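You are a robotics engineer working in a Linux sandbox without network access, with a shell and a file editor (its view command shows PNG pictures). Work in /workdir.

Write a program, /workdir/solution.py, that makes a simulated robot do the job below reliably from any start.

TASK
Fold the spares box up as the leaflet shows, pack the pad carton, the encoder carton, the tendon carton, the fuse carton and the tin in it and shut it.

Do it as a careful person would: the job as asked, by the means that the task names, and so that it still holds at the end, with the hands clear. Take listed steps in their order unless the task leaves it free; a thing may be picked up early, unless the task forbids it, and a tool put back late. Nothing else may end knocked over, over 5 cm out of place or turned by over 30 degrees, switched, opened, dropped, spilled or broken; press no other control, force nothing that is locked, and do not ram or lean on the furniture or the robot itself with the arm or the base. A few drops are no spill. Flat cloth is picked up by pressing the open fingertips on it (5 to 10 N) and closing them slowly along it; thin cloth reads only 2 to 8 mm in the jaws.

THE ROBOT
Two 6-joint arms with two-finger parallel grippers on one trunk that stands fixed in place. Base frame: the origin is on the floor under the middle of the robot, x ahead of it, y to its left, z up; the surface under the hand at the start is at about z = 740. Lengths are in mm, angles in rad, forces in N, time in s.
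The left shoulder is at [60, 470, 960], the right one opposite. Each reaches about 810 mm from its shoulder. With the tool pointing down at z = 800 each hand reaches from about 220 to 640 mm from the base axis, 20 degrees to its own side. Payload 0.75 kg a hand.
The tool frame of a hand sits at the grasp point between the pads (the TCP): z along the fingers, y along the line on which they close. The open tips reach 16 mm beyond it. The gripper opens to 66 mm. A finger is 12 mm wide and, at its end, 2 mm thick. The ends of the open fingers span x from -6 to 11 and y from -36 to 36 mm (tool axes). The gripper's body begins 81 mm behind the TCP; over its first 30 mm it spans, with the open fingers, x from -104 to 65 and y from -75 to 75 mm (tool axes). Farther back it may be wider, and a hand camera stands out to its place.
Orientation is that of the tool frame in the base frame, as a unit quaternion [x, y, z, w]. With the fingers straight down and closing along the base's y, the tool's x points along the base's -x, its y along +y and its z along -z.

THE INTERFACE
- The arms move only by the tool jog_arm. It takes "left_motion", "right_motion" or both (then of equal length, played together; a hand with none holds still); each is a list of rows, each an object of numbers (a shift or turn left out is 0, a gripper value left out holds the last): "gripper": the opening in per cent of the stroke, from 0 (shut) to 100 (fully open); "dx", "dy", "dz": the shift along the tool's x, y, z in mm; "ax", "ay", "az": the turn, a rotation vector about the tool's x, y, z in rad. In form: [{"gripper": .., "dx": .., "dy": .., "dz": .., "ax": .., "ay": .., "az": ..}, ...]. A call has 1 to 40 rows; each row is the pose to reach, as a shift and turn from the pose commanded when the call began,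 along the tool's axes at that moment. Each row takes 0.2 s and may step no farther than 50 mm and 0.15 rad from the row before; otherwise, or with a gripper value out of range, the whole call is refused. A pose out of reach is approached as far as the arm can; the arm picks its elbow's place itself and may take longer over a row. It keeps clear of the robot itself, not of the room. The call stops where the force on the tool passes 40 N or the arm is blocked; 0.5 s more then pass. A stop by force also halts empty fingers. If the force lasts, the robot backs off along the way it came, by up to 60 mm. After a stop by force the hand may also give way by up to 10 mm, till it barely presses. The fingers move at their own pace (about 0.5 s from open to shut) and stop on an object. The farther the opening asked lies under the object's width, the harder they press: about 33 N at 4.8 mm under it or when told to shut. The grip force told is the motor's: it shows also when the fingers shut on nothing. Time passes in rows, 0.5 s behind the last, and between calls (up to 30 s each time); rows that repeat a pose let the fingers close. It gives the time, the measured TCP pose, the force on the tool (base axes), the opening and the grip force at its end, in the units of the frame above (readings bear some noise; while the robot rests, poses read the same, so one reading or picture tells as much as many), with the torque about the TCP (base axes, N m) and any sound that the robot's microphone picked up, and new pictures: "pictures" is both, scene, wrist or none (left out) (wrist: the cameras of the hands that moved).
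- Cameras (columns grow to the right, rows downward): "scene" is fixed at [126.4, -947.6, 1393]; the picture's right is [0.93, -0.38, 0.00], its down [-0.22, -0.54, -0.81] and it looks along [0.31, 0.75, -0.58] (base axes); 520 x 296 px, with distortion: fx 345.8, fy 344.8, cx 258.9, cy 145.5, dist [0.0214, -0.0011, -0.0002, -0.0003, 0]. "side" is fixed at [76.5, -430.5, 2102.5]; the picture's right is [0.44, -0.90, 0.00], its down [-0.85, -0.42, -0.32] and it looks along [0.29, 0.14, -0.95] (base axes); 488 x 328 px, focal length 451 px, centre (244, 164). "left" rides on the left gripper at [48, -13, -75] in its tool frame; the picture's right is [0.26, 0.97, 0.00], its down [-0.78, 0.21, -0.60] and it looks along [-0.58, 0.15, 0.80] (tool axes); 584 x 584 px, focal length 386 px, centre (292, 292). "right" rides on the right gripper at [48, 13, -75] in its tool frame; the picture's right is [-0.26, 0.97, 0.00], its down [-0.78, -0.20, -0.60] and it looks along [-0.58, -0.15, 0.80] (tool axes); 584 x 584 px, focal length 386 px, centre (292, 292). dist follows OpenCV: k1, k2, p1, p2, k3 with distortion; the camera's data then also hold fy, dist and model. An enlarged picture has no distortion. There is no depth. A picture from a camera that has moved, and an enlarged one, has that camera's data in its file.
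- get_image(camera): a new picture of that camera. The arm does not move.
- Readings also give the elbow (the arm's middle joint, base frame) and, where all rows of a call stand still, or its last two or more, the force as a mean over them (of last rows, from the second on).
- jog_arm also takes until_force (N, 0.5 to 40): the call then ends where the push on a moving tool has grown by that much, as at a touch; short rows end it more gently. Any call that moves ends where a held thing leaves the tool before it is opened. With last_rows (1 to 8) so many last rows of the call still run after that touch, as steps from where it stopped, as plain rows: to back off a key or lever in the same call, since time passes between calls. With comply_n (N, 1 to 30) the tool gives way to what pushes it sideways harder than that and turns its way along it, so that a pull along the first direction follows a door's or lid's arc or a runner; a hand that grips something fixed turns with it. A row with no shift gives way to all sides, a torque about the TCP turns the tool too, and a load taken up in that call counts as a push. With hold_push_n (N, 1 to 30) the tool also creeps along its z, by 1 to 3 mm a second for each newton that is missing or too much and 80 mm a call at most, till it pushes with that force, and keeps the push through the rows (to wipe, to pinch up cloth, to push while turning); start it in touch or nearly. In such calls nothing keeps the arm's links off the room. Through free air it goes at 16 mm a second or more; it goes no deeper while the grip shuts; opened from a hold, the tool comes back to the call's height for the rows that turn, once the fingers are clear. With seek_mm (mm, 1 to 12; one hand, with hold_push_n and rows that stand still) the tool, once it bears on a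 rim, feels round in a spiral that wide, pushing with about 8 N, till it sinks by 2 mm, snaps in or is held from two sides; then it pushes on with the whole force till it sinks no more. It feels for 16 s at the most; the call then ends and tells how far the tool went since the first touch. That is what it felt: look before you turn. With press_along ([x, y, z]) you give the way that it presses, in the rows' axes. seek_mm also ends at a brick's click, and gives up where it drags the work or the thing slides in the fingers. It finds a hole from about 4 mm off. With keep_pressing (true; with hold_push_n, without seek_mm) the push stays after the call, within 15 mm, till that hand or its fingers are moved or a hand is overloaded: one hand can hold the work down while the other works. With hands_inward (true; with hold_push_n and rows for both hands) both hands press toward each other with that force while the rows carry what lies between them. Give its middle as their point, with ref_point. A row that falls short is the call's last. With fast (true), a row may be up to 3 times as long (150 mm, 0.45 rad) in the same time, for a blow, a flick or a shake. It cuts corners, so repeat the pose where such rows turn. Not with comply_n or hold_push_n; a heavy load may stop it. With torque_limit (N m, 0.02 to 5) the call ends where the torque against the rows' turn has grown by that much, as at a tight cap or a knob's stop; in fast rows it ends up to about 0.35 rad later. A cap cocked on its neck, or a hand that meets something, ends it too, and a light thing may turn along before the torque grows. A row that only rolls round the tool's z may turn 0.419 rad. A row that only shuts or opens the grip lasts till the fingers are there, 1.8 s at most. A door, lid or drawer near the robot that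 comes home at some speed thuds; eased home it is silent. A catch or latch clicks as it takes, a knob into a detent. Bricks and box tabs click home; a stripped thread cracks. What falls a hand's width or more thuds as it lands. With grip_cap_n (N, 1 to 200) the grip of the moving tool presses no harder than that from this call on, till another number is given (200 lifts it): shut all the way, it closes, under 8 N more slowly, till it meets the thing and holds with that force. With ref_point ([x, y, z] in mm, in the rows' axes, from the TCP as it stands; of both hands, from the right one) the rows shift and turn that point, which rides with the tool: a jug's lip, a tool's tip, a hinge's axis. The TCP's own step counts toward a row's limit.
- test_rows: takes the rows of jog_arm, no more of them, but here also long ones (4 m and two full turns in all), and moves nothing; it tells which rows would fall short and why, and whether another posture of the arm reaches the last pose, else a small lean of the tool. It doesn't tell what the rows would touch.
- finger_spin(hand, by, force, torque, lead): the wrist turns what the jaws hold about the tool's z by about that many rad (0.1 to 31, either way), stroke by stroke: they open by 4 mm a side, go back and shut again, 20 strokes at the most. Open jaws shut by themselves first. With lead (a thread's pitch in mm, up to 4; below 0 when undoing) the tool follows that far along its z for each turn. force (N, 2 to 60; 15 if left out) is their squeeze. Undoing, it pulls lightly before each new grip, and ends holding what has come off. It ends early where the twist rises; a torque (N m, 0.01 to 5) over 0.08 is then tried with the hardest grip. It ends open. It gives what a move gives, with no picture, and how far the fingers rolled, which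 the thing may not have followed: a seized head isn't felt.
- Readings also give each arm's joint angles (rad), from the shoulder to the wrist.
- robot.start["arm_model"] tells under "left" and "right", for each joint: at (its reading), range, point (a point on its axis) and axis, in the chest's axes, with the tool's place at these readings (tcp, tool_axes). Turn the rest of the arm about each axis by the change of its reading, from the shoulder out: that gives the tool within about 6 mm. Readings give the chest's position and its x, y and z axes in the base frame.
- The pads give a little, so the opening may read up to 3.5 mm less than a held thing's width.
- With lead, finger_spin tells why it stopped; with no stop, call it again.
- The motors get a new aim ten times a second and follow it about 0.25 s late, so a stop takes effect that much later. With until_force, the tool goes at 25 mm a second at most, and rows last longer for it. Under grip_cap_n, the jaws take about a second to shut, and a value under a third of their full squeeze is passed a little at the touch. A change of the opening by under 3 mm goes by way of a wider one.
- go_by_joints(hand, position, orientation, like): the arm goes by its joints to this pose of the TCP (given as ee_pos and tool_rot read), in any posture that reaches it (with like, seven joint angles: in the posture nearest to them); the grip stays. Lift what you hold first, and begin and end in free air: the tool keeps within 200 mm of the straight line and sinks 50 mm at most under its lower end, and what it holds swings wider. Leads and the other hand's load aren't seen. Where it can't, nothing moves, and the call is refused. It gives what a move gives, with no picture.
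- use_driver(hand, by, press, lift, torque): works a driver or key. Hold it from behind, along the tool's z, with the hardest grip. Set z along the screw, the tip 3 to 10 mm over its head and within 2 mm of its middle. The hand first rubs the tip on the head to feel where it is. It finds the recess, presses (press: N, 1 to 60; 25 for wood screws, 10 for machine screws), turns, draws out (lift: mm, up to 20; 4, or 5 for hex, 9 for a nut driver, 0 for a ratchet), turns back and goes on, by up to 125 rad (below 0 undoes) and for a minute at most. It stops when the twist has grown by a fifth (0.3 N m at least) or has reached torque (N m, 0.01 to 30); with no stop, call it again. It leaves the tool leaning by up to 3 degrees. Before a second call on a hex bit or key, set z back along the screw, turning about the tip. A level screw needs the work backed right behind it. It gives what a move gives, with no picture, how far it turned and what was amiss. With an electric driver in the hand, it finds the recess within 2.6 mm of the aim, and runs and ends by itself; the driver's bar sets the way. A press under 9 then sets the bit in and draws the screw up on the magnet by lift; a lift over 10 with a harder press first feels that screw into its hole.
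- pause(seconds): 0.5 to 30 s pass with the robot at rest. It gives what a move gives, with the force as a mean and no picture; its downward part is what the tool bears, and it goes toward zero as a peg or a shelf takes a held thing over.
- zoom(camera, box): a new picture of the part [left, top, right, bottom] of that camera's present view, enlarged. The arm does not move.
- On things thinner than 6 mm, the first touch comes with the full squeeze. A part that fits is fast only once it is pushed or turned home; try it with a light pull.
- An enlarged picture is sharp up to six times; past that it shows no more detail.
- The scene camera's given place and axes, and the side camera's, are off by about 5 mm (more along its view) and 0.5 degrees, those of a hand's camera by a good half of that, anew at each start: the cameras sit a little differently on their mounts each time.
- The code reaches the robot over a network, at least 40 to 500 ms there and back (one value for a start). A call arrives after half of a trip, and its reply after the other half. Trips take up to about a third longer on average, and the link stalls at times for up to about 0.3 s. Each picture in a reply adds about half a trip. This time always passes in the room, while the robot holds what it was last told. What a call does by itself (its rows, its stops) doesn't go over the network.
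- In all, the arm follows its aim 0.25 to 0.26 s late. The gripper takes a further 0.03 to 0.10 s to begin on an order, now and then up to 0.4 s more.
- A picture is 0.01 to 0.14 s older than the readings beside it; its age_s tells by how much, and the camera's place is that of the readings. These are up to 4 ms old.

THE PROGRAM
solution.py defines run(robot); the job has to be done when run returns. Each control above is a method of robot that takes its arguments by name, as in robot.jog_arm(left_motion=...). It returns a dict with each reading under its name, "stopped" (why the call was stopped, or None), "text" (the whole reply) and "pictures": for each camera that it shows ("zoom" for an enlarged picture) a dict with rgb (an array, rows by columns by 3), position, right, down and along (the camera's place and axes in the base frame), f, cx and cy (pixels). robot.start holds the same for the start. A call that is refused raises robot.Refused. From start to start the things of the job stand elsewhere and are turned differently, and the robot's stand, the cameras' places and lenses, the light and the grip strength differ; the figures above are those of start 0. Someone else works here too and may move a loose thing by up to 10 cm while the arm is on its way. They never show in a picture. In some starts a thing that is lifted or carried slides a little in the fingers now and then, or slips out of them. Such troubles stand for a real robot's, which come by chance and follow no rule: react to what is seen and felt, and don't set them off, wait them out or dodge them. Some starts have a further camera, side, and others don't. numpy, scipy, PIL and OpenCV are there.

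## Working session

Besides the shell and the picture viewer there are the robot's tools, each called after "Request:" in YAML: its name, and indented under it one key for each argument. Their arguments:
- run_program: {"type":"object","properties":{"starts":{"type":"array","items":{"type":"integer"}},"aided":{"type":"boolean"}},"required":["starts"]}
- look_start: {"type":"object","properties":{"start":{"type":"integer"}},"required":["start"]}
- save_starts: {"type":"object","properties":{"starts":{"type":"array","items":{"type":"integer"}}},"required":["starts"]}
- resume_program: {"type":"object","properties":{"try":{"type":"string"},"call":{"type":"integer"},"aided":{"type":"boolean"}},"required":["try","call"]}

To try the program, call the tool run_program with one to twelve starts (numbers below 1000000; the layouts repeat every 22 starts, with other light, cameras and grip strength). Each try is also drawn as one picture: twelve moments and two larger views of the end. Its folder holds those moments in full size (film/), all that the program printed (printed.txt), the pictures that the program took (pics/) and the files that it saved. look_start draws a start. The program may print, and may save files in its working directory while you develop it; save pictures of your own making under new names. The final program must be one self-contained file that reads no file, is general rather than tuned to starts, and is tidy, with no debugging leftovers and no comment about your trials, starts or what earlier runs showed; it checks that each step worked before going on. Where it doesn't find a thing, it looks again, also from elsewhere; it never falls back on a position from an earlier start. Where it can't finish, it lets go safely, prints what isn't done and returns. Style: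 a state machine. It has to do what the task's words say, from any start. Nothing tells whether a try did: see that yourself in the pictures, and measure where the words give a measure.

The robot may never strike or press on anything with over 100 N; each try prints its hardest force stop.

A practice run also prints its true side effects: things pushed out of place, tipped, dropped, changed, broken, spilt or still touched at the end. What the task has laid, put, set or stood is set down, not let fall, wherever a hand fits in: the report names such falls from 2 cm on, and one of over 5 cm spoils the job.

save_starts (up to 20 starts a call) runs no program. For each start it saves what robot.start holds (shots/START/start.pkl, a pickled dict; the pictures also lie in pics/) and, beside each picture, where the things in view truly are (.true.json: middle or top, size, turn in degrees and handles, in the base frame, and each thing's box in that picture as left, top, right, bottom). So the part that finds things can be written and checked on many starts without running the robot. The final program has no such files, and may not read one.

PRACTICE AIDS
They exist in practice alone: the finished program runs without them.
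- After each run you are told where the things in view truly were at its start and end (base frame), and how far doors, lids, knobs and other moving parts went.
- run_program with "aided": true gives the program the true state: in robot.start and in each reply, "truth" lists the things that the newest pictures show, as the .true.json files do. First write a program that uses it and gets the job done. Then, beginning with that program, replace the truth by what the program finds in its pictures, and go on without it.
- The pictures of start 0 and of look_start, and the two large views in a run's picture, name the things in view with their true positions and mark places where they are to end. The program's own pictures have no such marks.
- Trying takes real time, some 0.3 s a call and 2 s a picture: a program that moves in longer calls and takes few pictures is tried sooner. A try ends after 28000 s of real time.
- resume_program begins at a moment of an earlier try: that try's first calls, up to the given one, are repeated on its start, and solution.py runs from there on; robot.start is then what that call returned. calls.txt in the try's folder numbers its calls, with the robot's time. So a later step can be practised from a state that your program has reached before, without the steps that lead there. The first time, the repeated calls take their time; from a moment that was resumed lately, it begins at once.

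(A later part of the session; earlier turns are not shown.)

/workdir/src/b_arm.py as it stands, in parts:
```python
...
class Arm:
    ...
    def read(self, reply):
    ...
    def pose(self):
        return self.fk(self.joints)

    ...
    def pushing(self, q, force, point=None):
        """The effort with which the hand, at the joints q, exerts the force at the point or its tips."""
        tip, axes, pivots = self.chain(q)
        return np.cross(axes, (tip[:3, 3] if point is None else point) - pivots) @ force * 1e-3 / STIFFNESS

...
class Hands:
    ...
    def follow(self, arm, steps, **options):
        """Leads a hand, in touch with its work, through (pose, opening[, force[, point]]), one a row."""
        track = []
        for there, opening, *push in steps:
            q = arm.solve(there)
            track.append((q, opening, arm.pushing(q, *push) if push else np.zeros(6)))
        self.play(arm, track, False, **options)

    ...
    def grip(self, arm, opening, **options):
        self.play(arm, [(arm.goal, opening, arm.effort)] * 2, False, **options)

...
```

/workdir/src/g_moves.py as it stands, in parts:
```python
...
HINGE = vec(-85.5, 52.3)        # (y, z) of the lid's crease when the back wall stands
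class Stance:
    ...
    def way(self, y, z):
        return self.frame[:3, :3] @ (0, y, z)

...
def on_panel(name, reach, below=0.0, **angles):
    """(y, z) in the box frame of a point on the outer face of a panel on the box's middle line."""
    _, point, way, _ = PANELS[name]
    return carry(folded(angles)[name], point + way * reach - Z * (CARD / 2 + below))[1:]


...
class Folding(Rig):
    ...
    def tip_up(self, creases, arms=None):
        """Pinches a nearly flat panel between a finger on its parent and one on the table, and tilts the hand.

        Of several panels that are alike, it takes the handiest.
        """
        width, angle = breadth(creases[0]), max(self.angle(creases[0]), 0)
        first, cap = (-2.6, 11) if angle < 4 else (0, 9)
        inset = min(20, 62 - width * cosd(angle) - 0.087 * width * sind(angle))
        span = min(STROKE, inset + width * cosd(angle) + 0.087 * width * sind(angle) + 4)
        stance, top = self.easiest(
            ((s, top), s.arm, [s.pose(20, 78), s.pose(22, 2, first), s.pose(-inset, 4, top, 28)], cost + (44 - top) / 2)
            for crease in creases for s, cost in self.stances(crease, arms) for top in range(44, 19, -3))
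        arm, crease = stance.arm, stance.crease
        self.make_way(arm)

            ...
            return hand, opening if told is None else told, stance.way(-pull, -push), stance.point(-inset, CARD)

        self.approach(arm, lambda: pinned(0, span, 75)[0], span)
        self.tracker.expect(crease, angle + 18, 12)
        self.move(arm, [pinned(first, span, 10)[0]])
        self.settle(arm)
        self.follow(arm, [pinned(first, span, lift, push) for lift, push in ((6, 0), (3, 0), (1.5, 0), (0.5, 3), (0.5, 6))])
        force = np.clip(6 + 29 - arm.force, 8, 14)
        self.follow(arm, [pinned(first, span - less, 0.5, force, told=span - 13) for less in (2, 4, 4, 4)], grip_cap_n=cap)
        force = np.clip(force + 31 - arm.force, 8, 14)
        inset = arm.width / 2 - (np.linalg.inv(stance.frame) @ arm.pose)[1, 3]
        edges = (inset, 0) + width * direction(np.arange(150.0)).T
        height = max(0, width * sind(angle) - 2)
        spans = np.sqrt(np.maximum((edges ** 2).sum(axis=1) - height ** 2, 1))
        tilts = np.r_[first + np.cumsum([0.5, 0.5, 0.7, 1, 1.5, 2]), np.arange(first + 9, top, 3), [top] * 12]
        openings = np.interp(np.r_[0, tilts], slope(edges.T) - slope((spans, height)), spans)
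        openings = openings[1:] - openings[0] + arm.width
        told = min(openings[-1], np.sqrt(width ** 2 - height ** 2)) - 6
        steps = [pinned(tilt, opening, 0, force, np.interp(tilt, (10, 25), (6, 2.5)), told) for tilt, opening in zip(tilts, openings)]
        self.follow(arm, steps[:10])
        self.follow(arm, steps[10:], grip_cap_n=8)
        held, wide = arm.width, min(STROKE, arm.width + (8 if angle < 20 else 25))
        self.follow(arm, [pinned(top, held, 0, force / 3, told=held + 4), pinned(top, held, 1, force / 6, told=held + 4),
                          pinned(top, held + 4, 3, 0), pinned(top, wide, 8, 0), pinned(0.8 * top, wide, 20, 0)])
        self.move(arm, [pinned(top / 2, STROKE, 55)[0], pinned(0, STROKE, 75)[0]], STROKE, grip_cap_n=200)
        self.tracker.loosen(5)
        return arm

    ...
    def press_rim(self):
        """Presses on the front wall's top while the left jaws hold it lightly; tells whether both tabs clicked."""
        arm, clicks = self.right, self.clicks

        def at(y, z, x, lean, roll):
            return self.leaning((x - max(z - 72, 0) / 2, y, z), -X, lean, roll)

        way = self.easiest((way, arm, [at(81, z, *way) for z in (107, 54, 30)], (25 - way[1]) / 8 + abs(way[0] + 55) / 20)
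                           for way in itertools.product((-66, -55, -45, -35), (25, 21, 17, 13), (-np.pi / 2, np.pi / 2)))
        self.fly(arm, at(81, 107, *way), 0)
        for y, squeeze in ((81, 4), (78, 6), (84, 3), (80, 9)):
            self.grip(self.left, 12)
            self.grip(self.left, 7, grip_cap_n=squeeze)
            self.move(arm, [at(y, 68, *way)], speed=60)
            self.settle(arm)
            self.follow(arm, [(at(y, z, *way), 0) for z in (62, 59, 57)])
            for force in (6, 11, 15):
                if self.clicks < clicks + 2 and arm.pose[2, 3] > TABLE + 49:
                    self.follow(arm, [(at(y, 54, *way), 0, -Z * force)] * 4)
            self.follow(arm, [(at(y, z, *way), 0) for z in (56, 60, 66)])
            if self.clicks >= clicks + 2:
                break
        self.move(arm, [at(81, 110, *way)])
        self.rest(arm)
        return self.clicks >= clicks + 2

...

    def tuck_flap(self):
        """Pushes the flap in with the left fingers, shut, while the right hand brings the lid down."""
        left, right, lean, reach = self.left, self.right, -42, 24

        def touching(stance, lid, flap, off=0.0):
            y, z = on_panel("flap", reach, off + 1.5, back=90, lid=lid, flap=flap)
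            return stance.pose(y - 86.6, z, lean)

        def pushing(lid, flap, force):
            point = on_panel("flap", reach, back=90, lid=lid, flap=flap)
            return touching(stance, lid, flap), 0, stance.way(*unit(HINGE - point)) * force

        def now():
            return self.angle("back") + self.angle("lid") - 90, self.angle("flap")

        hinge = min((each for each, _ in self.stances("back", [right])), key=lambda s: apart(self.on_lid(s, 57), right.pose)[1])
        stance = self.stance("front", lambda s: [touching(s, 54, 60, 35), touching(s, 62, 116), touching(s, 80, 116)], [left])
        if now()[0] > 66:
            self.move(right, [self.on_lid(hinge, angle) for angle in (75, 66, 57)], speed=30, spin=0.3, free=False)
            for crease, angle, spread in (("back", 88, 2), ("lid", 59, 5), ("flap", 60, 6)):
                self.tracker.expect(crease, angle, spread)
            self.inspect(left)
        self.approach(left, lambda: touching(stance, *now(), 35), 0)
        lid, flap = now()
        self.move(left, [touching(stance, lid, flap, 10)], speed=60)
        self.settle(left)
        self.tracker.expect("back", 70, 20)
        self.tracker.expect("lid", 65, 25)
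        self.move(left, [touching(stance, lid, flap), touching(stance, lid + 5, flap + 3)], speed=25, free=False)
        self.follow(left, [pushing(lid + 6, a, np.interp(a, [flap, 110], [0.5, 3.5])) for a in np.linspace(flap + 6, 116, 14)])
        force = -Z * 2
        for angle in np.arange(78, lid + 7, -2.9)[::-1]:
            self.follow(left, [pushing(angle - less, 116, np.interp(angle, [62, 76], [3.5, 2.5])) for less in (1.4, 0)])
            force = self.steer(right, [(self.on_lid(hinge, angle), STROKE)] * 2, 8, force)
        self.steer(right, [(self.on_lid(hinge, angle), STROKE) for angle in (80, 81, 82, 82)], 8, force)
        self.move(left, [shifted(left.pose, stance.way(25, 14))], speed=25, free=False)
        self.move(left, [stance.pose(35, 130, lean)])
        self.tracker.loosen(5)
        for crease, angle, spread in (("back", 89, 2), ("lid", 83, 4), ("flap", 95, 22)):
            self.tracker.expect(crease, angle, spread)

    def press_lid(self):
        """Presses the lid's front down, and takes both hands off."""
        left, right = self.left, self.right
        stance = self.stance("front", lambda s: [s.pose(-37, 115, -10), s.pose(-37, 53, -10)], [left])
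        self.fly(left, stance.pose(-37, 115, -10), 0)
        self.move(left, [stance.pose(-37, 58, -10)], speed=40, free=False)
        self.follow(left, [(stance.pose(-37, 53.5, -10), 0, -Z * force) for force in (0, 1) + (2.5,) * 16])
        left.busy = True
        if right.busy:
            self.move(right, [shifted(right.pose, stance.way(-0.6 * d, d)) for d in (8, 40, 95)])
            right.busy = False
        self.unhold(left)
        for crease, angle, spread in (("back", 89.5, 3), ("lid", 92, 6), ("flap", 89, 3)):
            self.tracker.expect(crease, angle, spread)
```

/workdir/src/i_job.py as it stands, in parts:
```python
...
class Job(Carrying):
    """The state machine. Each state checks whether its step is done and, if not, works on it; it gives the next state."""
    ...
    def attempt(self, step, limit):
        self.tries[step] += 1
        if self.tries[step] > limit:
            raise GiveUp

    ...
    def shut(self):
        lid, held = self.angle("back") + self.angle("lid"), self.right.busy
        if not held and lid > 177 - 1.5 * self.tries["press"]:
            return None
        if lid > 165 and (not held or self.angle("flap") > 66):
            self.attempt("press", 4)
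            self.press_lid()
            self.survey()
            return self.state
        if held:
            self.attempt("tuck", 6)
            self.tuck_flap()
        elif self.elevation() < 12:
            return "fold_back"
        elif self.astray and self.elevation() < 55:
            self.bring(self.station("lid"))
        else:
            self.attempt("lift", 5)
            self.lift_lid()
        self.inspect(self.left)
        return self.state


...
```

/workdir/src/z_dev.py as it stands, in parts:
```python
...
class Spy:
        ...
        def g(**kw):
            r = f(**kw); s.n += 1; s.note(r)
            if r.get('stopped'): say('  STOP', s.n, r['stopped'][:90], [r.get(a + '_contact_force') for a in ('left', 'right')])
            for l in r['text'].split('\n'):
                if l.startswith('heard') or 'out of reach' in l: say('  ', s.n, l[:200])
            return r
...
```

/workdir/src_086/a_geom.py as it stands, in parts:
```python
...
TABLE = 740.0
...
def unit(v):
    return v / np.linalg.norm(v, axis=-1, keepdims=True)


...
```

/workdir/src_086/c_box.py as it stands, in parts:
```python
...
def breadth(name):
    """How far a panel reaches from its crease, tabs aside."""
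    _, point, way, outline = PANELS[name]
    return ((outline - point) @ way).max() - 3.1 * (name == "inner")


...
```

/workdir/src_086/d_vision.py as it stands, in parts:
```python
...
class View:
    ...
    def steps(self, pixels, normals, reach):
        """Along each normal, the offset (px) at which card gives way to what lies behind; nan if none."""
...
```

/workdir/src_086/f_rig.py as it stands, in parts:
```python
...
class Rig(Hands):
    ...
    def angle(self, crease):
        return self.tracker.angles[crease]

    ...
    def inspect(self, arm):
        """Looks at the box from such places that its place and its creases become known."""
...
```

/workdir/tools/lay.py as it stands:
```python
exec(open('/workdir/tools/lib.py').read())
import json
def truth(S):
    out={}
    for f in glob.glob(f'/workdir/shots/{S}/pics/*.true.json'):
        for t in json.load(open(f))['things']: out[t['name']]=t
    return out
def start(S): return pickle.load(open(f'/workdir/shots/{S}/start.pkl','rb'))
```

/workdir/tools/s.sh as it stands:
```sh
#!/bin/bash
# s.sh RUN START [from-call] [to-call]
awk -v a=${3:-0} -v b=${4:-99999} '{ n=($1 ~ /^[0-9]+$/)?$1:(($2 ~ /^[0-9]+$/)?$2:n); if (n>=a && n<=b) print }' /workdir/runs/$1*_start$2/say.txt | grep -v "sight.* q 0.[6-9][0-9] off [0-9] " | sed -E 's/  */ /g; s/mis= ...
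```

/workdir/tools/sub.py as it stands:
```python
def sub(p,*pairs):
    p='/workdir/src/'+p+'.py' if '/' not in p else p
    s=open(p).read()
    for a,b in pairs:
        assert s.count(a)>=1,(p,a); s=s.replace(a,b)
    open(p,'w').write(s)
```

Request:
resume_program:
  try: "086_start87"
  call: 366
  aided: true

```text
start 87: the program ran to its end; ended at 863 s after 40 calls; force stops 0; side effects: none; picture: runs/093_start87/film.png
truly, at the start (base frame, mm): spares box middle [421.0, -54.0, 741.0], turned 150.0 degrees; pad carton middle [509.0, 250.0, 749.0], turned -7.0 degrees; spares box inside top [420.0, -56.0, 743.0], turned 150.0 degrees; encoder carton middle [423.0, 240.0, 750.0], turned -114.0 degrees; tendon carton middle [493.0, 115.0, 752.0], turned -100.0 degrees; fuse carton middle [317.0, 209.0, 749.0], turned -127.0 degrees; tin middle [648.0, 145.0, 749.0], turned -83.0 degrees; spares box back wall middle [365.0, -152.0, 741.0], turned to 0.0 degrees (shut 90.0, open 0.0); spares box right back ear middle [272.0, -99.0, 741.0], turned to 0.0 degrees (shut 90.0, open 0.0); spares box right side middle [327.0, -1.0, 741.0], turned to -0.0 degrees (shut 90.0, open 0.0); spares box lid middle [312.0, -245.0, 741.0], turned to 0.0 degrees (shut 90.0, open 0.0); spares box right lid wing middle [227.0, -200.0, 741.0], turned to 0.0 degrees (shut 90.0, open 0.0); spares box left back ear middle [458.0, -204.0, 741.0], turned to 0.0 degrees (shut 90.0, open 0.0); spares box left side middle [514.0, -107.0, 741.0], turned to -0.0 degrees (shut 90.0, open 0.0); spares box front wall middle [476.0, 43.0, 741.0], turned to -0.0 degrees (shut 90.0, open 0.0); spares box right front ear middle [383.0, 96.0, 741.0], turned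 to -0.0 degrees (shut 90.0, open 0.0)
truly, at the end (base frame, mm): spares box middle [384.0, -48.0, 742.0], turned 178.0 degrees; pad carton middle [509.0, 250.0, 749.0], turned -7.0 degrees; spares box inside top [384.0, -50.0, 743.0], turned 178.0 degrees; encoder carton middle [423.0, 240.0, 750.0], turned -114.0 degrees; tendon carton middle [601.0, 248.0, 749.0], turned -21.0 degrees; fuse carton middle [317.0, 209.0, 749.0], turned -127.0 degrees; tin middle [648.0, 145.0, 749.0], turned -83.0 degrees; spares box lid flap middle [373.0, -368.0, 748.0], turned to 17.9 degrees (shut 90.0, open 0.0); spares box left lid wing middle [472.0, -274.0, 748.0], turned to 18.6 degrees (shut 90.0, open 0.0); spares box lid middle [377.0, -267.0, 741.0], turned to 0.0 degrees (shut 90.0, open 0.0); spares box right lid wing middle [280.0, -267.0, 745.0], turned to 9.9 degrees (shut 90.0, open 0.0); tennis ball middle [331.0, -589.0, 777.0], turned -50.0 degrees; spares box back wall middle [380.0, -160.0, 742.0], turned to -0.0 degrees (shut 90.0, open 0.0); small white tray middle [331.0, -589.0, 751.0], turned -50.0 degrees; spares box left back ear middle [435.0, -135.0, 768.0], turned to 85.6 degrees (shut 90.0, open 0.0); spares box left side middle [466.0, -51.0, 767.0], turned to 88.7 degrees (shut 90.0, open 0.0)
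truly, parts that move: spares box back wall turns from 90 (shut) to 0 (open) degrees: 0 at the start, -0.1 to 0 on the way, -0 at the end; spares box right back ear turns from 90 (shut) to 0 (open) degrees: 0 at the start, 0 to 85.3 on the way, 85.3 at the end; spares box right side turns from 90 (shut) to 0 (open) degrees: -0 at the start, -0 to 88.7 on the way, 88.6 at the end; spares box lid turns from 90 (shut) to 0 (open) degrees: 0 at the start, 0 to 0.1 on the way, 0 at the end; spares box right lid wing turns from 90 (shut) to 0 (open) degrees: 0 at the start, 0 to 24.7 on the way, 9.9 at the end; spares box left back ear turns from 90 (shut) to 0 (open) degrees: 0 at the start, 0 to 85.6 on the way, 85.6 at the end; spares box left side turns from 90 (shut) to 0 (open) degrees: -0 at the start, -0 to 88.8 on the way, 88.7 at the end; spares box front wall turns from 90 (shut) to 0 (open) degrees: -0 at the start, -0 to 89.7 on the way, 89.7 at the end
```

```bash
cd /workdir; W=220 tools/s.sh 093 87 | grep -v look | head -70
```

```text
366 t=776 lid_flaps tip_up [('wing', -1)]
 stance r w- -215 0 44
 373 in [-17. 2.9] out [49. 0.1] tilt -2.4 moved -1 w=66/66 g=0 push 6 read [-1.9 2.5 16.4] a=0.2
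 374 in [-16.9 2.8] out [43.6 0.4] tilt -2.3 moved 1 w=60.6/53 g=9.5 push 14 read [-3.1 3.9 26.6] a=0.6
 375 in [-17.1 2.8] out [39.8 17.7] tilt 14.6 moved -1 w=58.8/38 g=8 push 14 read [-3.8 10.3 25.6] a=24.7
 376 in [-14.6 4.1] out [12.2 29.2] tilt 43.2 moved 1 w=36.7/38 g=0 push 14 read [2.2 -1.2 14.8] a=9.9
380 t=804 lid_flaps tip_up [('wing', 1)]
 stance r w+ -225 3 41
 385 in [-15.4 2.8] out [50.4 0.1] tilt -2.4 moved -1 w=65.9/66 g=0 push 6 read [-5. 8.8 15.5] a=0.4
 386 in [-15.8 2.6] out [43.1 0.3] tilt -2.2 moved 0 w=59/53 g=8.6 push 14 read [-5. 10. 24.9] a=0.8
 387 in [-16.6 2.7] out [38.7 17.6] tilt 15 moved 0 w=57.3/38 g=8.4 push 14 read [-6.5 14.6 27.2] a=25.1
 388 in [-16. 3.9] out [10.9 26.6] tilt 40.2 moved 0 w=35.2/38 g=0 push 14 read [1.5 0.3 20.2] a=18.6
392 t=832 lid_flaps tip_up ['flap']
 stance r flap 0 3 44
 399 in [-20.4 3.] out [45.1 0.] tilt -2.6 moved 1 w=65.5/66 g=0 push 6 read [-6.4 -3.8 15.7] a=0.3
 400 in [-19.4 2.6] out [41.6 -0.] tilt -2.5 moved 4 w=61.1/53 g=9.2 push 14 read [-1.2 1.9 26.1] a=0.3
 401 in [-19.4 3.1] out [37.9 18.] tilt 14.6 moved 4 w=59.3/37 g=9.1 push 14 read [0.8 8.3 23.5] a=24.9
 402 in [-18.5 4.1] out [7.6 28.9] tilt 43.5 moved 7 w=36/37 g=0 push 14 read [-0.6 1.7 15.6] a=17.9
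END 406 lid_flaps t=862 real=95 cpu=4 box [384.3 -46.8 -2.] err [0.3 1.2 -0.] front=90 rim=78 inner=102 flap=20(18) s+=89 w+=17 s-=90 w-=10
```

```bash
cd /workdir && python3 - <<'E'
exec(open('/workdir/tools/sub.py').read())
sub('g_moves',
('''        self.follow(arm, steps[:10])
        self.follow(arm, steps[10:], grip_cap_n=8)
''','''        self.follow(arm, steps[:9])
        self.follow(arm, steps[9:], grip_cap_n=7)
'''),
("0, force, np.interp(tilt, (10, 25), (6, 2.5)), told)","0, force, np.interp(tilt, (12, 35), (pull, 2.5)), told)"),
("first, cap = (-2.6, 11) if angle < 4 else (0, 9)","first, cap, pull = (-2.6, 11, 6) if angle < 4 else (0, 9, 3)"),
("told=span - 13) for less in (2, 4, 4, 4)], grip_cap_n=cap)","told=span - 13) for less in (2, 4, 4, 4)],\n                    grip_cap_n=cap)"))
E
sed -n '/def tip_up/,/def clamp/p' src/g_moves.py | head -5
W=200 tools/s.sh 086 91 600 720 | sed 's/s+=89 s-=89//; s/front=[0-9]* rim=[0-9]* inner=[0-9]*//' | head -60
```

```text
    def tip_up(self, creases, arms=None):
        """Pinches a nearly flat panel between a finger on its parent and one on the table, and tilts the hand.

        Of several panels that are alike, it takes the handiest.
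        """
601 t=1124 pack transfer l tin lean 28 [412.4 -31.7 -6.6] True
 622 look l box [385.4 -31.9 -1.6] err [-3.6 1.1 0.4] front=90 rim=78(76) inner=102 back=22 flap=58 s+=89 w+=91 s-=89 w-=90
 contents pad 0.85 [-36.9 -39.] enc 0.81 [31.5 -53.1] ten 0.81 [-37. 35.] fus 0.96 [26.7 46.8] tin 0.83 [28. -1.2]
622 t=1151 shut lift_lid
 stance l front 0 0 
 624 look l box [385.4 -32.1 -1.6] err [-3.6 0.9 0.4] front=90 rim=78(76) inner=102 back=21 flap=58 s+=89 w+=92 s-=89 w-=90
 stance r back 0 3 
 627 look r box [386.1 -30.2 -1.6] err [-2.9 2.8 0.4] front=90 rim=78(76) inner=102 back=20 flap=57 s+=89 w+=91 s-=89 w-=90
 633 look l box [386.6 -28.9 -0.9] err [-4.4 1.1 0.1]  back=89 lid=58 flap=58(56) s+=89 w+=91 s-=89 w-=90
633 t=1178 shut tuck_flap
 stance l front 0 0 
 635 look l box [387.4 -28.8 -0.8] err [-3.6 1.2 0.2] front=90 rim=78(76) inner=102 back=90 lid=58 flap=58(56) s+=89 w+=91 s-=89 w-=90
 655 look l box [390.2 -31. -1.2] err [-4.8 1. -0.2] front=90 rim=78(76) inner=102 back=90 lid=75 flap=95~22 s+=89 w+=91 s-=89 w-=90
 657 look l box [390.2 -30.9 -1.3] err [-4.8 0.1 -0.3]  back=90 lid=75 flap=94 s+=89 w+=91 s-=89 w-=90
657 t=1208 shut tuck_flap
 stance l front 0 0 
 660 look l box [390.3 -30.5 -1.3] err [-4.7 0.5 -0.3]  back=84 lid=65 flap=60~6(57) s+=89 w+=91 s-=89 w-=90
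 661 look l box [390.4 -30.2 -1.3] err [-4.6 0.8 -0.3]  back=84 lid=65 flap=58 s+=89 w+=91 s-=89 w-=90
 663 look l box [389.9 -30. -1.2] err [-5.1 1. -0.2] front=90 rim=78(76) inner=102 back=84 lid=65 flap=58 s+=89 w+=91 s-=89 w-=90
 684 look l box [384.3 -29. -0.9] err [-4.7 2. 0.1] front=90 rim=78(76) inner=102 back=90 lid=86 flap=44~3 s+=89 w+=91 s-=89 w-=90
684 t=1242 shut tuck_flap
 stance l front 0 0 
 687 look l box [384.7 -29.7 -0.8] err [-4.3 1.3 0.2]  back=85 lid=66 flap=48(44) s+=89 w+=91 s-=89 w-=89
 689 look l box [383.9 -29.9 -0.7] err [-5.1 1.1 0.3] front=90 rim=78(76) inner=102 back=84 lid=66 flap=48(44) s+=89 w+=91 s-=89 w-=89
 705 look l box [389.1 -33.7 -0.5] err [-4.9 1.3 -0.5] front=90 rim=78(76) inner=102 back=90 lid=75 flap=95~22 s+=89 w+=91 s-=89 w-=89
 706 look l box [389.1 -33.6 -0.4] err [-4.9 1.4 -0.4] front=90 rim=78(76) inner=102 back=90 lid=75 flap=95~22 s+=89 w+=91 s-=89 w-=89
 707 look l box [389.1 -33.6 -0.5] err [-4.9 1.4 -0.5] front=90 rim=78(76) inner=102 back=90 lid=75 flap=95~22 s+=89 w+=91 s-=89 w-=89
707 t=1273 shut tuck_flap
 stance l front 0 0 
 710 look l box [389.4 -33.7 -0.5] err [-4.6 -0.7 -0.5]  back=85(84) lid=64(66) flap=58 s+=89 w+=91 s-=89 w-=89
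 712 look l box [388.9 -32.3 -0.4] err [-5.1 0.7 -0.4] front=90 rim=78(76) inner=102 back=85 lid=66 flap=58 s+=89 w+=91 s-=89 w-=89
```

```bash
cd /workdir && cat > ex/a.py <<'E'
VERBOSE=('tuck_flap',)
def experiment(g):
    g.tuck_flap(); g.inspect(g.left)
E
./b ex/a.py 086_start91 633
```

```text
2419 lines
```

Request:
resume_program:
  try: "086_start91"
  call: 633
  aided: true

```text
start 91: the program ran to its end; ended at 1182 s after 2 calls; force stops 0; side effects: none; picture: runs/094_start91/film.png
truly, at the start (base frame, mm): spares box middle [423.0, -46.0, 742.0], turned 175.0 degrees; pad carton middle [346.0, 125.0, 752.0], turned -156.0 degrees; spares box inside top [423.0, -48.0, 743.0], turned 175.0 degrees; encoder carton middle [336.0, 265.0, 750.0], turned -65.0 degrees; tendon carton middle [499.0, 131.0, 752.0], turned 133.0 degrees; fuse carton middle [623.0, 122.0, 749.0], turned 138.0 degrees; tin middle [435.0, 266.0, 749.0], turned -168.0 degrees; spares box right side middle [316.0, -37.0, 742.0], turned to -0.0 degrees (shut 90.0, open 0.0); spares box right back ear middle [307.0, -149.0, 741.0], turned to 0.0 degrees (shut 90.0, open 0.0); spares box right front ear middle [325.0, 75.0, 741.0], turned to -0.0 degrees (shut 90.0, open 0.0); spares box back wall middle [414.0, -158.0, 741.0], turned to 0.0 degrees (shut 90.0, open 0.0); spares box front wall middle [432.0, 66.0, 741.0], turned to -0.0 degrees (shut 90.0, open 0.0); spares box wall top middle [434.0, 95.0, 741.0], turned to -0.0 degrees (shut 90.0, open 0.0); spares box left side middle [530.0, -54.0, 741.0], turned to -0.0 degrees (shut 90.0, open 0.0); spares box inner wall middle [437.0, 123.0, 741.0], turned to 0.0 degrees (shut 90.0, open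 0.0); spares box left back ear middle [521.0, -166.0, 741.0], turned to 0.0 degrees (shut 90.0, open 0.0)
truly, at the end (base frame, mm): spares box middle [384.0, -61.0, 741.0], turned 177.0 degrees; pad carton middle [356.0, -95.0, 752.0], turned 89.0 degrees; spares box inside top [384.0, -63.0, 743.0], turned 177.0 degrees; encoder carton middle [417.0, -112.0, 753.0], turned 89.0 degrees; tendon carton middle [358.0, -23.0, 752.0], turned 88.0 degrees; fuse carton middle [419.0, -17.0, 752.0], turned 179.0 degrees; tin middle [418.0, -61.0, 752.0], turned 175.0 degrees; spares box left back ear middle [437.0, -150.0, 771.0], turned to 85.2 degrees (shut 90.0, open 0.0); spares box right back ear middle [322.0, -144.0, 772.0], turned to 85.2 degrees (shut 90.0, open 0.0); spares box left side middle [470.0, -66.0, 767.0], turned to 81.0 degrees (shut 90.0, open 0.0); spares box back wall middle [379.0, -173.0, 741.0], turned to 0.0 degrees (shut 90.0, open 0.0); spares box right side middle [299.0, -57.0, 767.0], turned to 79.9 degrees (shut 90.0, open 0.0); spares box inner wall middle [390.0, 43.0, 792.0], turned to 70.0 degrees (shut 90.0, open 0.0); spares box wall top middle [391.0, 65.0, 777.0], turned to 42.9 degrees (shut 90.0, open 0.0); spares box left front ear middle [447.0, 26.0, 771.0], turned to 75.7 degrees (shut 90.0, open 0.0); spares box right front ear middle [332.0, 28.0, 772.0], turned to 83.5 degrees (shut 90.0, open 0.0)
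truly, parts that move: spares box right side turns from 90 (shut) to 0 (open) degrees: -0 at the start, -0 to 139.5 on the way, 79.9 at the end; spares box right back ear turns from 90 (shut) to 0 (open) degrees: 0 at the start, -10.1 to 151 on the way, 85.2 at the end; spares box right front ear turns from 90 (shut) to 0 (open) degrees: -0 at the start, -10.1 to 150.3 on the way, 83.5 at the end; spares box back wall turns from 90 (shut) to 0 (open) degrees: 0 at the start, -0.8 to 0.4 on the way, 0 at the end; spares box front wall turns from 90 (shut) to 0 (open) degrees: -0 at the start, -0.2 to 90.9 on the way, 33.6 at the end; spares box wall top turns from 90 (shut) to 0 (open) degrees: -0 at the start, -0.1 to 77.4 on the way, 42.9 at the end; spares box left side turns from 90 (shut) to 0 (open) degrees: -0 at the start, -0 to 137.9 on the way, 81 at the end; spares box inner wall turns from 90 (shut) to 0 (open) degrees: 0 at the start, 0 to 123 on the way, 70 at the end
```

```bash
cd /workdir; W=220 tools/s.sh 094 91 | sed -E 's/s\+=8. //; s/s-=8. //; s/(front|rim|inner)=[0-9.()]* //g; s/w[+-]=[0-9]+ //g' | head -70
```

```text
633 t=1181 shut tuck_flap
 stance l front 0 0 
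 634 l free [other w=64.4 g=0.2] at [-0.8 87.6 164.6] d [-0.8 -1.7 0.7] w=0.2/0 g=25.1 | e++=76 [384, -61]
 635 look l mis=[2738] box [387.3 -27. -2.6] err [3.3 34. 0.4] back=89(0) lid=58 flap=58 s+=89(81)(76) s-=89(80) w-=90
 TROUBLE 635 tuck_flap the box does not look as it should
Traceback (most recent call last):
 File "solution.py", line 2410, in run
 try: experiment(g)
 File "solution.py", line 2417, in experiment
 g.tuck_flap(); g.inspect(g.left)
 File "solution.py", line 2386, in f
 try: return getattr(Job, name)(g, *a, **k)
 File "solution.py", line 1735, in tuck_flap
 self.approach(left, lambda: touching(stance, *now(), 35), 0)
 File "solution.py", line 1153, in approach
 self.look(arm)
 File "solution.py", line 1831, in look
 view = super().look(arm)
 File "solution.py", line 1095, in look
 raise Trouble("the box does not look as it should")
<run_path>.Trouble: the box does not look as it should

END 635 shut t=1182 real=3 cpu=2 box [386.6 -28.9 -0.9] err [2.6 32.1 2.1] back=89(0) lid=58 flap=58 s+=89(81)(76) s-=89(80) w-=90
```

```bash
cd /workdir && ls runs | tail -5 && diff -r src_086 src; cat src/h_carry.py | sed -n 1,223p | head -5
```

```text
090_start87
091_start87
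092_start87
093_start87
094_start91
diff -r src_086/g_moves.py src/g_moves.py
55,58d54
<     def __init__(self, robot):
<         super().__init__(robot)
<         self.elusive = set(WINGS + ["flap"])        # panels to be tipped up once more before the jaws take them
< 
125c121
<         first, cap = (-3.2, 11) if angle < 4 else (0, 9)
---
>         first, cap, pull = (-2.6, 11, 6) if angle < 4 else (0, 9, 3)
140,141d135
<         if angle > 25:
<             self.elusive.discard(crease)
146c140,141
<         self.follow(arm, [pinned(first, span - less, 0.5, force, told=span - 9) for less in (2, 4, 4)], grip_cap_n=cap)
---
>         self.follow(arm, [pinned(first, span - less, 0.5, force, told=span - 13) for less in (2, 4, 4, 4)],
>                     grip_cap_n=cap)
156,158c151,153
<         steps = [pinned(tilt, opening, 0, force, 2.5, told) for tilt, opening in zip(tilts, openings)]
<         self.follow(arm, steps[:8])
<         self.follow(arm, steps[8:], grip_cap_n=7)
---
>         steps = [pinned(tilt, opening, 0, force, np.interp(tilt, (12, 35), (pull, 2.5)), told) for tilt, opening in zip(tilts, openings)]
>         self.follow(arm, steps[:9])
>         self.follow(arm, steps[9:], grip_cap_n=7)
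170,171c165,166
<         def beside(z):
<             return stance.pose(max(width * cosd(self.angle(stance.crease)), 0) + 7, z, 0, -STROKE / 2)
---
>         def beside(angle, z):
>             return stance.pose(max(width * cosd(angle), 0) + 9, z, 0, -STROKE / 2)
173c168
<         self.approach(arm, lambda: beside(80), STROKE)
---
>         self.approach(arm, lambda: beside(self.angle(stance.crease), 80), STROKE)
177c172
<         self.move(arm, [beside(width * sind(start) - depth + 12)])
---
>         self.move(arm, [beside(start, width * sind(start) - depth + 12)])
179c174
<         self.move(arm, [beside(width * sind(start) - depth + 2)], speed=30)
---
>         self.move(arm, [beside(start, width * sind(start) - depth + 2)], speed=30)
185d179
<         self.elusive.add(stance.crease)
188d181
<         self.elusive.discard(stance.crease)
diff -r src_086/i_job.py src/i_job.py
35c35
<                     self.attempt(self.state, 10)
---
>                     self.attempt(self.state, 16)
135a136,139
>     def graspable(self, name):
>         """The angle from which on the jaws are tried on a panel: the more pinches it has had, the lower."""
>         return max(21, 36 - 3 * self.tries[name])
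> 
141,142c145,146
<         self.attempt(name, 10)
<         if angle < (50 if name in self.elusive else 30):
---
>         self.attempt(name, 16)
>         if angle < self.graspable(name):
163c167
<         least = 50 if handle in self.elusive else 40
---
>         least = 40
diff -r src_086/z_dev.py src/z_dev.py
59a60,63
>             if g.op == 'tip_up' and 'pinch' in VERBOSE and not free and arm.aimed[2, 3] < TABLE + 30:
>                 F = np.linalg.inv(g.tracker.box @ crease_frame(g.st.crease)); p = F @ arm.pose; j = p[:3, 1] * np.sign(p[1, 1]); b = g.robot.fresh.get('spares box', {})
>                 sh = (F[:3, :3] @ vec(*(g.truebox() - g.tracker.place)[:2], 0))[1]
>                 say(f"     {g.robot.n} in {(p[:3, 3] - j * arm.width / 2)[1:] - (sh, 0)} out {(p[:3, 3] + j * arm.width / 2)[1:] - (sh, 0)} tilt {slope(j[1:]):.1f} moved {sh:.0f} w={arm.width}/{arm.opening:.0f} g={g.robot.last.get(arm.name + '_grasp_force')} push {g.pushed:.0f} read {F[:3, :3] @ g.robot.last[arm.name + '_contact_force']} a={g.true_angles().get(g.st.crease)}")
61a66
>         g.pushed = -steps[-1][2][2] if len(steps[-1]) > 2 else 0
64a70
>         g.st = s
69c75
<         d = {k: v for k, v in g.__dict__.items() if k not in ('robot', 'cameras', 'left', 'right', 'tracker', 'table', 'items')}
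---
>         d = {k: v for k, v in g.__dict__.items() if k not in ('st', 'robot', 'cameras', 'left', 'right', 'tracker', 'table', 'items')}
# ---------------------------------------------------------------- carrying the cartons and the tin

LEANS = (0, 10, -10, 20, -20, 28, -28, 36, -36, 43, -43, 49, -49)
DEAD_END = 25                   # the cost of setting a thing where it can't be packed from
```

```bash
cd /workdir && for s in 80 88 89 90 93 98 99 100 106; do echo == $s; awk '/^[0-9]+ t=/{f=($3=="shut"); if(f)print $1,$4} f&&/look/' runs/086_start$s/say.txt | sed -E 's/.*look (.+) mis=\[[0-9, ]+\] box \[ *([-0-9.]+) +([-0-9.]+).*err \[[^]]*\]/   \1 \2 \3/; s/ (front|rim|inner|s[+-]|e[+-][+-]|w[+-])=[-0-9()~]+//g' | tr '\n' ';' | cut -c1-900; echo; done
```

```text
== 80
651 lift_lid;   l 384.8 -25.9 back=22 flap=58;   r 388.2 -27.8 back=21 flap=58;   l 385. -20.6 back=92(90) lid=52(54) flap=53(58);662 tuck_flap;   l 387.4 -21.8 back=92(90) lid=52(54) flap=53(58);   l 382.1 -15.8 back=90(87) lid=81(84) flap=95~22(92);   l 382.6 -16.5 back=90(87) lid=82(84) flap=111~4(92);   l 383. -16.7 back=89(87) lid=82(84) flap=110~3;689 press_lid;695 survey;   srl 384.1 -16.2 back=87 lid=95(94) flap=89~6(86);   l 384.2 -16.2 back=87 lid=95(94) flap=89~6(86);   l 384.2 -16.1 back=87 lid=95(94) flap=89~6(86);   l 384.2 -16. back=87 lid=95(94) flap=89~6(86);

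== 88
682 lift_lid;   l 379.4 -39.6 back=21 flap=55;   r 382. -36.8 back=20 flap=55;   l 378.9 -37.1 back=91 lid=56 flap=54;693 tuck_flap;   l 381.2 -37.2 back=91 lid=56 flap=54;   l 368.9 -30.6 back=88 lid=86 flap=95~22(91);   l 369.4 -31.1 back=88 lid=87 flap=104~18(91);   l 369.6 -31.2 back=88 lid=87 flap=110~14(91);717 press_lid;723 survey;   srl 368.7 -29.8 back=87 lid=91(94) flap=89~6(86);   l 368.7 -29.8 back=87 lid=91(94) flap=89~6(86);   l 368.7 -29.8 back=87 lid=91(94) flap=89~6(86);   l 368.8 -29.8 back=87 lid=91(94) flap=89~6(86);

== 89
678 lift_lid;   l 391.2 -43.5 back=19 lid=3 flap=62~4(56);   r 390.2 -43.3 back=18 lid=3(-1) flap=61~4(56);   l 390.4 -43.7 back=90 lid=54 flap=55;689 tuck_flap;   l 392.2 -43.4 back=90 lid=54 flap=55;   l 388.2 -43.1 back=88 lid=85 flap=95~22(92);   l 388.3 -43.1 back=88 lid=86 flap=98~7(92);   l 388.2 -43.1 back=88 lid=86 flap=98~7(92);715 press_lid;721 survey;   srl 388. -41.4 back=86 lid=92(94) flap=89~6(86);   r 388. -41.4 back=86 lid=92(94) flap=89~6;   r 388. -41.4 back=86 lid=92(94) flap=89~6;   r 388. -41.4 back=86 lid=92(94) flap=89~6;

== 90
648 lift_lid;   l 394.3 -33.7 back=21 flap=59;   r 396.4 -31.9 back=21 flap=59;   l 395.6 -29.2 back=90 lid=56 flap=57(58);659 tuck_flap;   l 395.6 -29.4 back=91 lid=56 flap=57(58);   l 388. -27.7 back=88 lid=87 flap=95~22(91);   l 388. -27.8 back=88 lid=87 flap=95~22(91);   l 387.9 -27.2 back=88 lid=87 flap=102~6;684 press_lid;690 survey;   srl 386. -25.4 back=87 lid=100(94) flap=89~6(84);   l 386.2 -25.3 back=87 lid=100(94) flap=89~6(84);   l 386.3 -25.2 back=87 lid=100(94) flap=89~3(84);   l 386.5 -25.1 back=87 lid=100(94) flap=88~3(84);

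== 93
622 lift_lid;   l 402.1 -33.6 back=21 flap=58;   r 400.4 -31.7 back=20 flap=58;   l 401.1 -31.5 back=90 lid=55 flap=56;633 tuck_flap;   l 402.6 -30.7 back=90 lid=55 flap=56;   l 397.2 -32.2 back=88 lid=87 flap=95~22(93);   l 397.2 -32.4 back=88 lid=88 flap=95~22(93);   l 397.1 -32.4 back=88 lid=88 flap=95~22(93);657 press_lid;663 survey;   srl 394.8 -30.6 back=90 lid=88(92) flap=89~6;   l 394.8 -30.6 back=90 lid=88(92) flap=89~6;   l 394.8 -30.6 back=90 lid=88(92) flap=89~6;   l 394.8 -30.6 back=90 lid=88(92) flap=89~6;

== 98
887 lift_lid;   l 387.6 -33.1 back=21 flap=58;   r 389.4 -32.6 back=20 flap=58;   l 389.2 -30. back=89(90) lid=56(55) flap=57;898 tuck_flap;   l 388.6 -30.3 back=90 lid=55 flap=57;   l 381.8 -29.5 back=89 lid=85 flap=105~9(93);   l 381.8 -29.5 back=89 lid=85 flap=106~6(92);   l 381.6 -29.4 back=89 lid=85 flap=106~5(92);923 press_lid;929 survey;   srl 380.5 -28.4 back=88 lid=91(94) flap=89~6(86);   l 380.5 -28.4 back=88 lid=91(94) flap=89~6(86);   l 380.5 -28.4 back=88 lid=91(94) flap=89~6(86);   l 380.5 -28.3 back=88 lid=91(94) flap=89~6(86);

== 99
657 lift_lid;   l 396.5 -31.8 back=20 flap=56;   r 395.7 -31. back=19 flap=56;   l 399.3 -29.1 back=89(90) lid=55(53) flap=55;668 tuck_flap;   l 398.6 -28.9 back=90 lid=54 flap=55;   l 393.3 -25.8 back=87 lid=86 flap=95~22(91);   l 393.3 -25.7 back=87 lid=86 flap=95~22(91);   l 393.3 -25.7 back=87 lid=86 flap=95~22(91);694 press_lid;700 survey;   srl 391.6 -22.9 back=87 lid=90(95) flap=90~6(85);   l 391.6 -22.9 back=87 lid=90(95) flap=90~6(85);   l 391.6 -22.9 back=87 lid=90(95) flap=90~6(85);   l 391.6 -22.9 back=87 lid=90(95) flap=90~6(85);

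== 100
653 lift_lid;   l 392.4 -28.9 back=21 flap=60;   r 391.2 -27.8 back=21 flap=59;   l 391.2 -28. back=89(90) lid=55(54) flap=58;664 tuck_flap;   l 392.6 -27.3 back=89 lid=55 flap=58;   l 383.5 -24.4 back=87 lid=88 flap=59;686 tuck_flap;   l 383.5 -24.4 back=87 lid=63~4(89) flap=60~6(90);  TROUBLE 688 tuck_flap the box does not look as it should;688 withdraw;692 survey;   srl 382.7 -24. back=87 lid=90 flap=57(90);   r 382.7 -24. back=87 lid=90 flap=57(90);   r 382.7 -24. back=87 lid=90 flap=57(90);   r 382.7 -24. back=87 lid=90 flap=57(90);702 press_lid;707 survey;   srl 382.3 -23.7 back=88 lid=90(95) flap=89~6(85);   l 382.3 -23.7 back=88 lid=90(95) flap=90~6(85);   l 382.3 -23.7 back=88 lid=89(95) flap=90~6(85);   l 382.4 -23.7 back=88 lid=89(95) flap=90~6(85);

== 106
770 lift_lid;   l 385.2 -45.6 back=19 flap=59;   r 383.8 -44.7 back=19 flap=59;   l 386.3 -45.5 back=90 lid=55 flap=57;781 tuck_flap;   l 386. -45.2 back=90 lid=55 flap=57;   l 377.4 -45.6 back=89 lid=87(89) flap=63;805 tuck_flap;   l 377.3 -45.6 back=89 lid=67~3(90) flap=60~6(90);  TROUBLE 807 tuck_flap the box does not look as it should;807 withdraw;811 survey;   srl 377.1 -43.9 back=89 lid=85(90) flap=76(90);   r 377.1 -43.9 back=89 lid=85(90) flap=76;   r 377.1 -43.9 back=89 lid=85(90) flap=76;   r 377.1 -43.9 back=89 lid=85(90) flap=76;821 press_lid;826 survey;   srl 376.4 -43.7 back=89 lid=85(92) flap=90~6(88);   r 376.4 -43.7 back=89 lid=85(92) flap=90~6;   r 376.4 -43.7 back=89 lid=85(92) flap=90~6;   r 376.4 -43.7 back=89 lid=85(92) flap=90~6;837 press_lid;842 survey;   srl 376.4 -43.3 back=89 lid=86(92) flap=93~6(88);   r 376.4 -43.3 back=89 lid=86(92) flap=93~6;   r 376.4 -43.
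```

```bash
cd /workdir && python3 - <<'E'
exec(open('/workdir/tools/sub.py').read())
sub('g_moves',
('''        for y, squeeze in ((81, 4), (78, 6), (84, 3), (80, 9)):
            self.grip(self.left, 12)
            self.grip(self.left, 7, grip_cap_n=squeeze)
''','''        for y, opening in ((83, 8.8), (80, 8.3), (85, 9.4), (81, 7.8)):
            self.grip(self.left, 13)
            self.grip(self.left, opening)
'''),
('''            for force in (6, 11, 15):
                if self.clicks < clicks + 2 and arm.pose[2, 3] > TABLE + 49:
''','''            for force in (6, 11, 15, 18):
                if self.clicks < clicks + 2 and arm.pose[2, 3] > TABLE + 49 and (force < 12 or arm.force < 33):
'''),
('''    def tuck_flap(self):
        """Pushes the flap in with the left fingers, shut, while the right hand brings the lid down."""
        left, right, lean, reach = self.left, self.right, -42, 24
''','''    def tuck_flap(self, extra):
        """Pushes the flap in with the left fingers, shut, while the right hand brings the lid down.

        The flap is pushed `extra` degrees farther than it needs to be.
        """
        left, right, lean, reach, top = self.left, self.right, -42, 24, 100 + extra
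'''),
('''stance.way(*unit(HINGE - point)) * force''','''stance.way(*unit(HINGE - point)) * force * (1 + extra / 16) / 2'''),
('''touching(s, 62, 116), touching(s, 80, 116)]''','''touching(s, 62, top), touching(s, 80, top)]'''),
('''np.linspace(flap + 6, 116, 14)''','''np.linspace(flap + 6, top, 14)'''),
('''pushing(angle - less, 116,''','''pushing(angle - less, top,'''),
('''    def press_lid(self):''','''    def flap_inside(self):
        """Whether the flap, as the lid stands, points behind the front wall's outer face."""
        angles = {crease: self.angle(crease) for crease in ("back", "lid", "flap")}
        root, tip = (on_panel("flap", reach, **angles) for reach in (0, breadth("flap")))
        return np.interp(53, (tip[1], root[1]), (tip[0], root[0])) < 87

    def press_lid(self):'''),
)
sub('i_job',
('''if lid > 165 and (not held or self.angle("flap") > 66):''','''if lid > 168 and (not held or self.flap_inside()):'''),
('''            self.attempt("tuck", 6)
            self.tuck_flap()''','''            self.attempt("tuck", 8)
            self.tuck_flap(min(10 + 8 * self.tries["tuck"], 34))'''),
)
E
cat > ex/all.py <<'E'
STOP_AT = lambda g: sum(g.tries[s] for s in Job.STEPS) > 9 or g.robot.t > 2400
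VERBOSE=('roll_front','tuck_flap','pinch','stand','overfold')
E
grep -n "tuck_flap\|def " tools/dry.py | head -30; ./b ex/all.py
```

```text
7:    def __init__(s,S): s.start=start(S)
10:    def note(g,*a):
12:    def call(g,*a,**k): return {}
13:    def anchor(g,arm): arm.told=arm.tcp
14:    def play(g,arm,track,free=True,**o):
16:    def check_card(g,arm): pass
17:    def check_load(g,grasp): grasp.arm.width=grasp.width
18:    def look(g,arm):
20:    def sight(g,arm,item): g.rows+=12; return 0
21:    def survey(g): pass
22:    def press_rim(g): super().press_rim(); return True
23:    def check_contents(g): return True
24:    def easiest(g,plans):
31:    def transfer(g,gr,pl,into):
35:    def pack(g):
44:    def get_ready(g):
54:def _op(name):
55:    def f(g,*a,**k): g.op=name; return getattr(Job,name)(g,*a,**k)
57:for n in 'hold tip_up stand overfold slide fold_ear lift_front roll_front raise_back lift_lid tuck_flap press_lid'.split(): setattr(Dry,n,_op(n))
2427 lines
```

```bash
cd /workdir && cat tools/dryall.sh; export OMP_NUM_THREADS=1 OPENBLAS_NUM_THREADS=1; timeout 500 tools/dryall.sh 2>&1 | tail -30 | cut -c1-150
```

```text
#!/bin/bash
cd /workdir; export OMP_NUM_THREADS=1 OPENBLAS_NUM_THREADS=1
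(python3 tools/dry.py 0 1 2 3 4 5 6 7 8 9 10 > out/d1.txt &  python3 tools/dry.py 11 12 13 14 15 16 17 18 19 20 21 > out/d2.txt; wait); cat out/d1.txt out/d2.txt | cut -c1-260 | uniq | grep -v "^Not done" | sed 's/The box is folded, packed and shut./OK/' | paste -sd' ' | sed 's/== /\n/g'

0 OK    t=1000 cpu=15 moves=10 tip_up r (('side', -1), -18, 0) 44 strain 11.1 room 60 ; tip_up r (('side', -1), 0, 0) 44 strain 7.8 room 60 ; stand r 
1 OK    t=936 cpu=11 moves=7  
2 OK    t=969 cpu=13 moves=9  
3 OK    t=960 cpu=12 moves=8  
4 OK    t=937 cpu=14 moves=7 tip_up r (('side', -1), -36, 0) 26 strain 4.2 room 60 ; tip_up r (('side', -1), -36, 0) 26 strain 4.3 room 60 ; raise_bac
5 OK    t=990 cpu=18 moves=8  
6 OK    t=1001 cpu=19 moves=9  
7 OK    t=956 cpu=20 moves=8 raise_back r ('flap', 0, 3)  strain 0.1 room -2 
8 OK    t=1010 cpu=18 moves=9  
9 OK    t=956 cpu=16 moves=8  
10 OK    t=1008 cpu=20 moves=10  
11 OK    t=958 cpu=15 moves=8  
12 OK    t=981 cpu=11 moves=8  
13 OK    t=996 cpu=13 moves=9  
14 OK    t=987 cpu=13 moves=9  
15 OK    t=992 cpu=14 moves=10  
16 OK    t=922 cpu=14 moves=6  
17 OK    t=924 cpu=16 moves=6  
18 OK    t=1021 cpu=30 moves=11  
19 OK    t=956 cpu=13 moves=8  
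20 OK    t=994 cpu=17 moves=10  
21 OK    t=926 cpu=16 moves=6 
```

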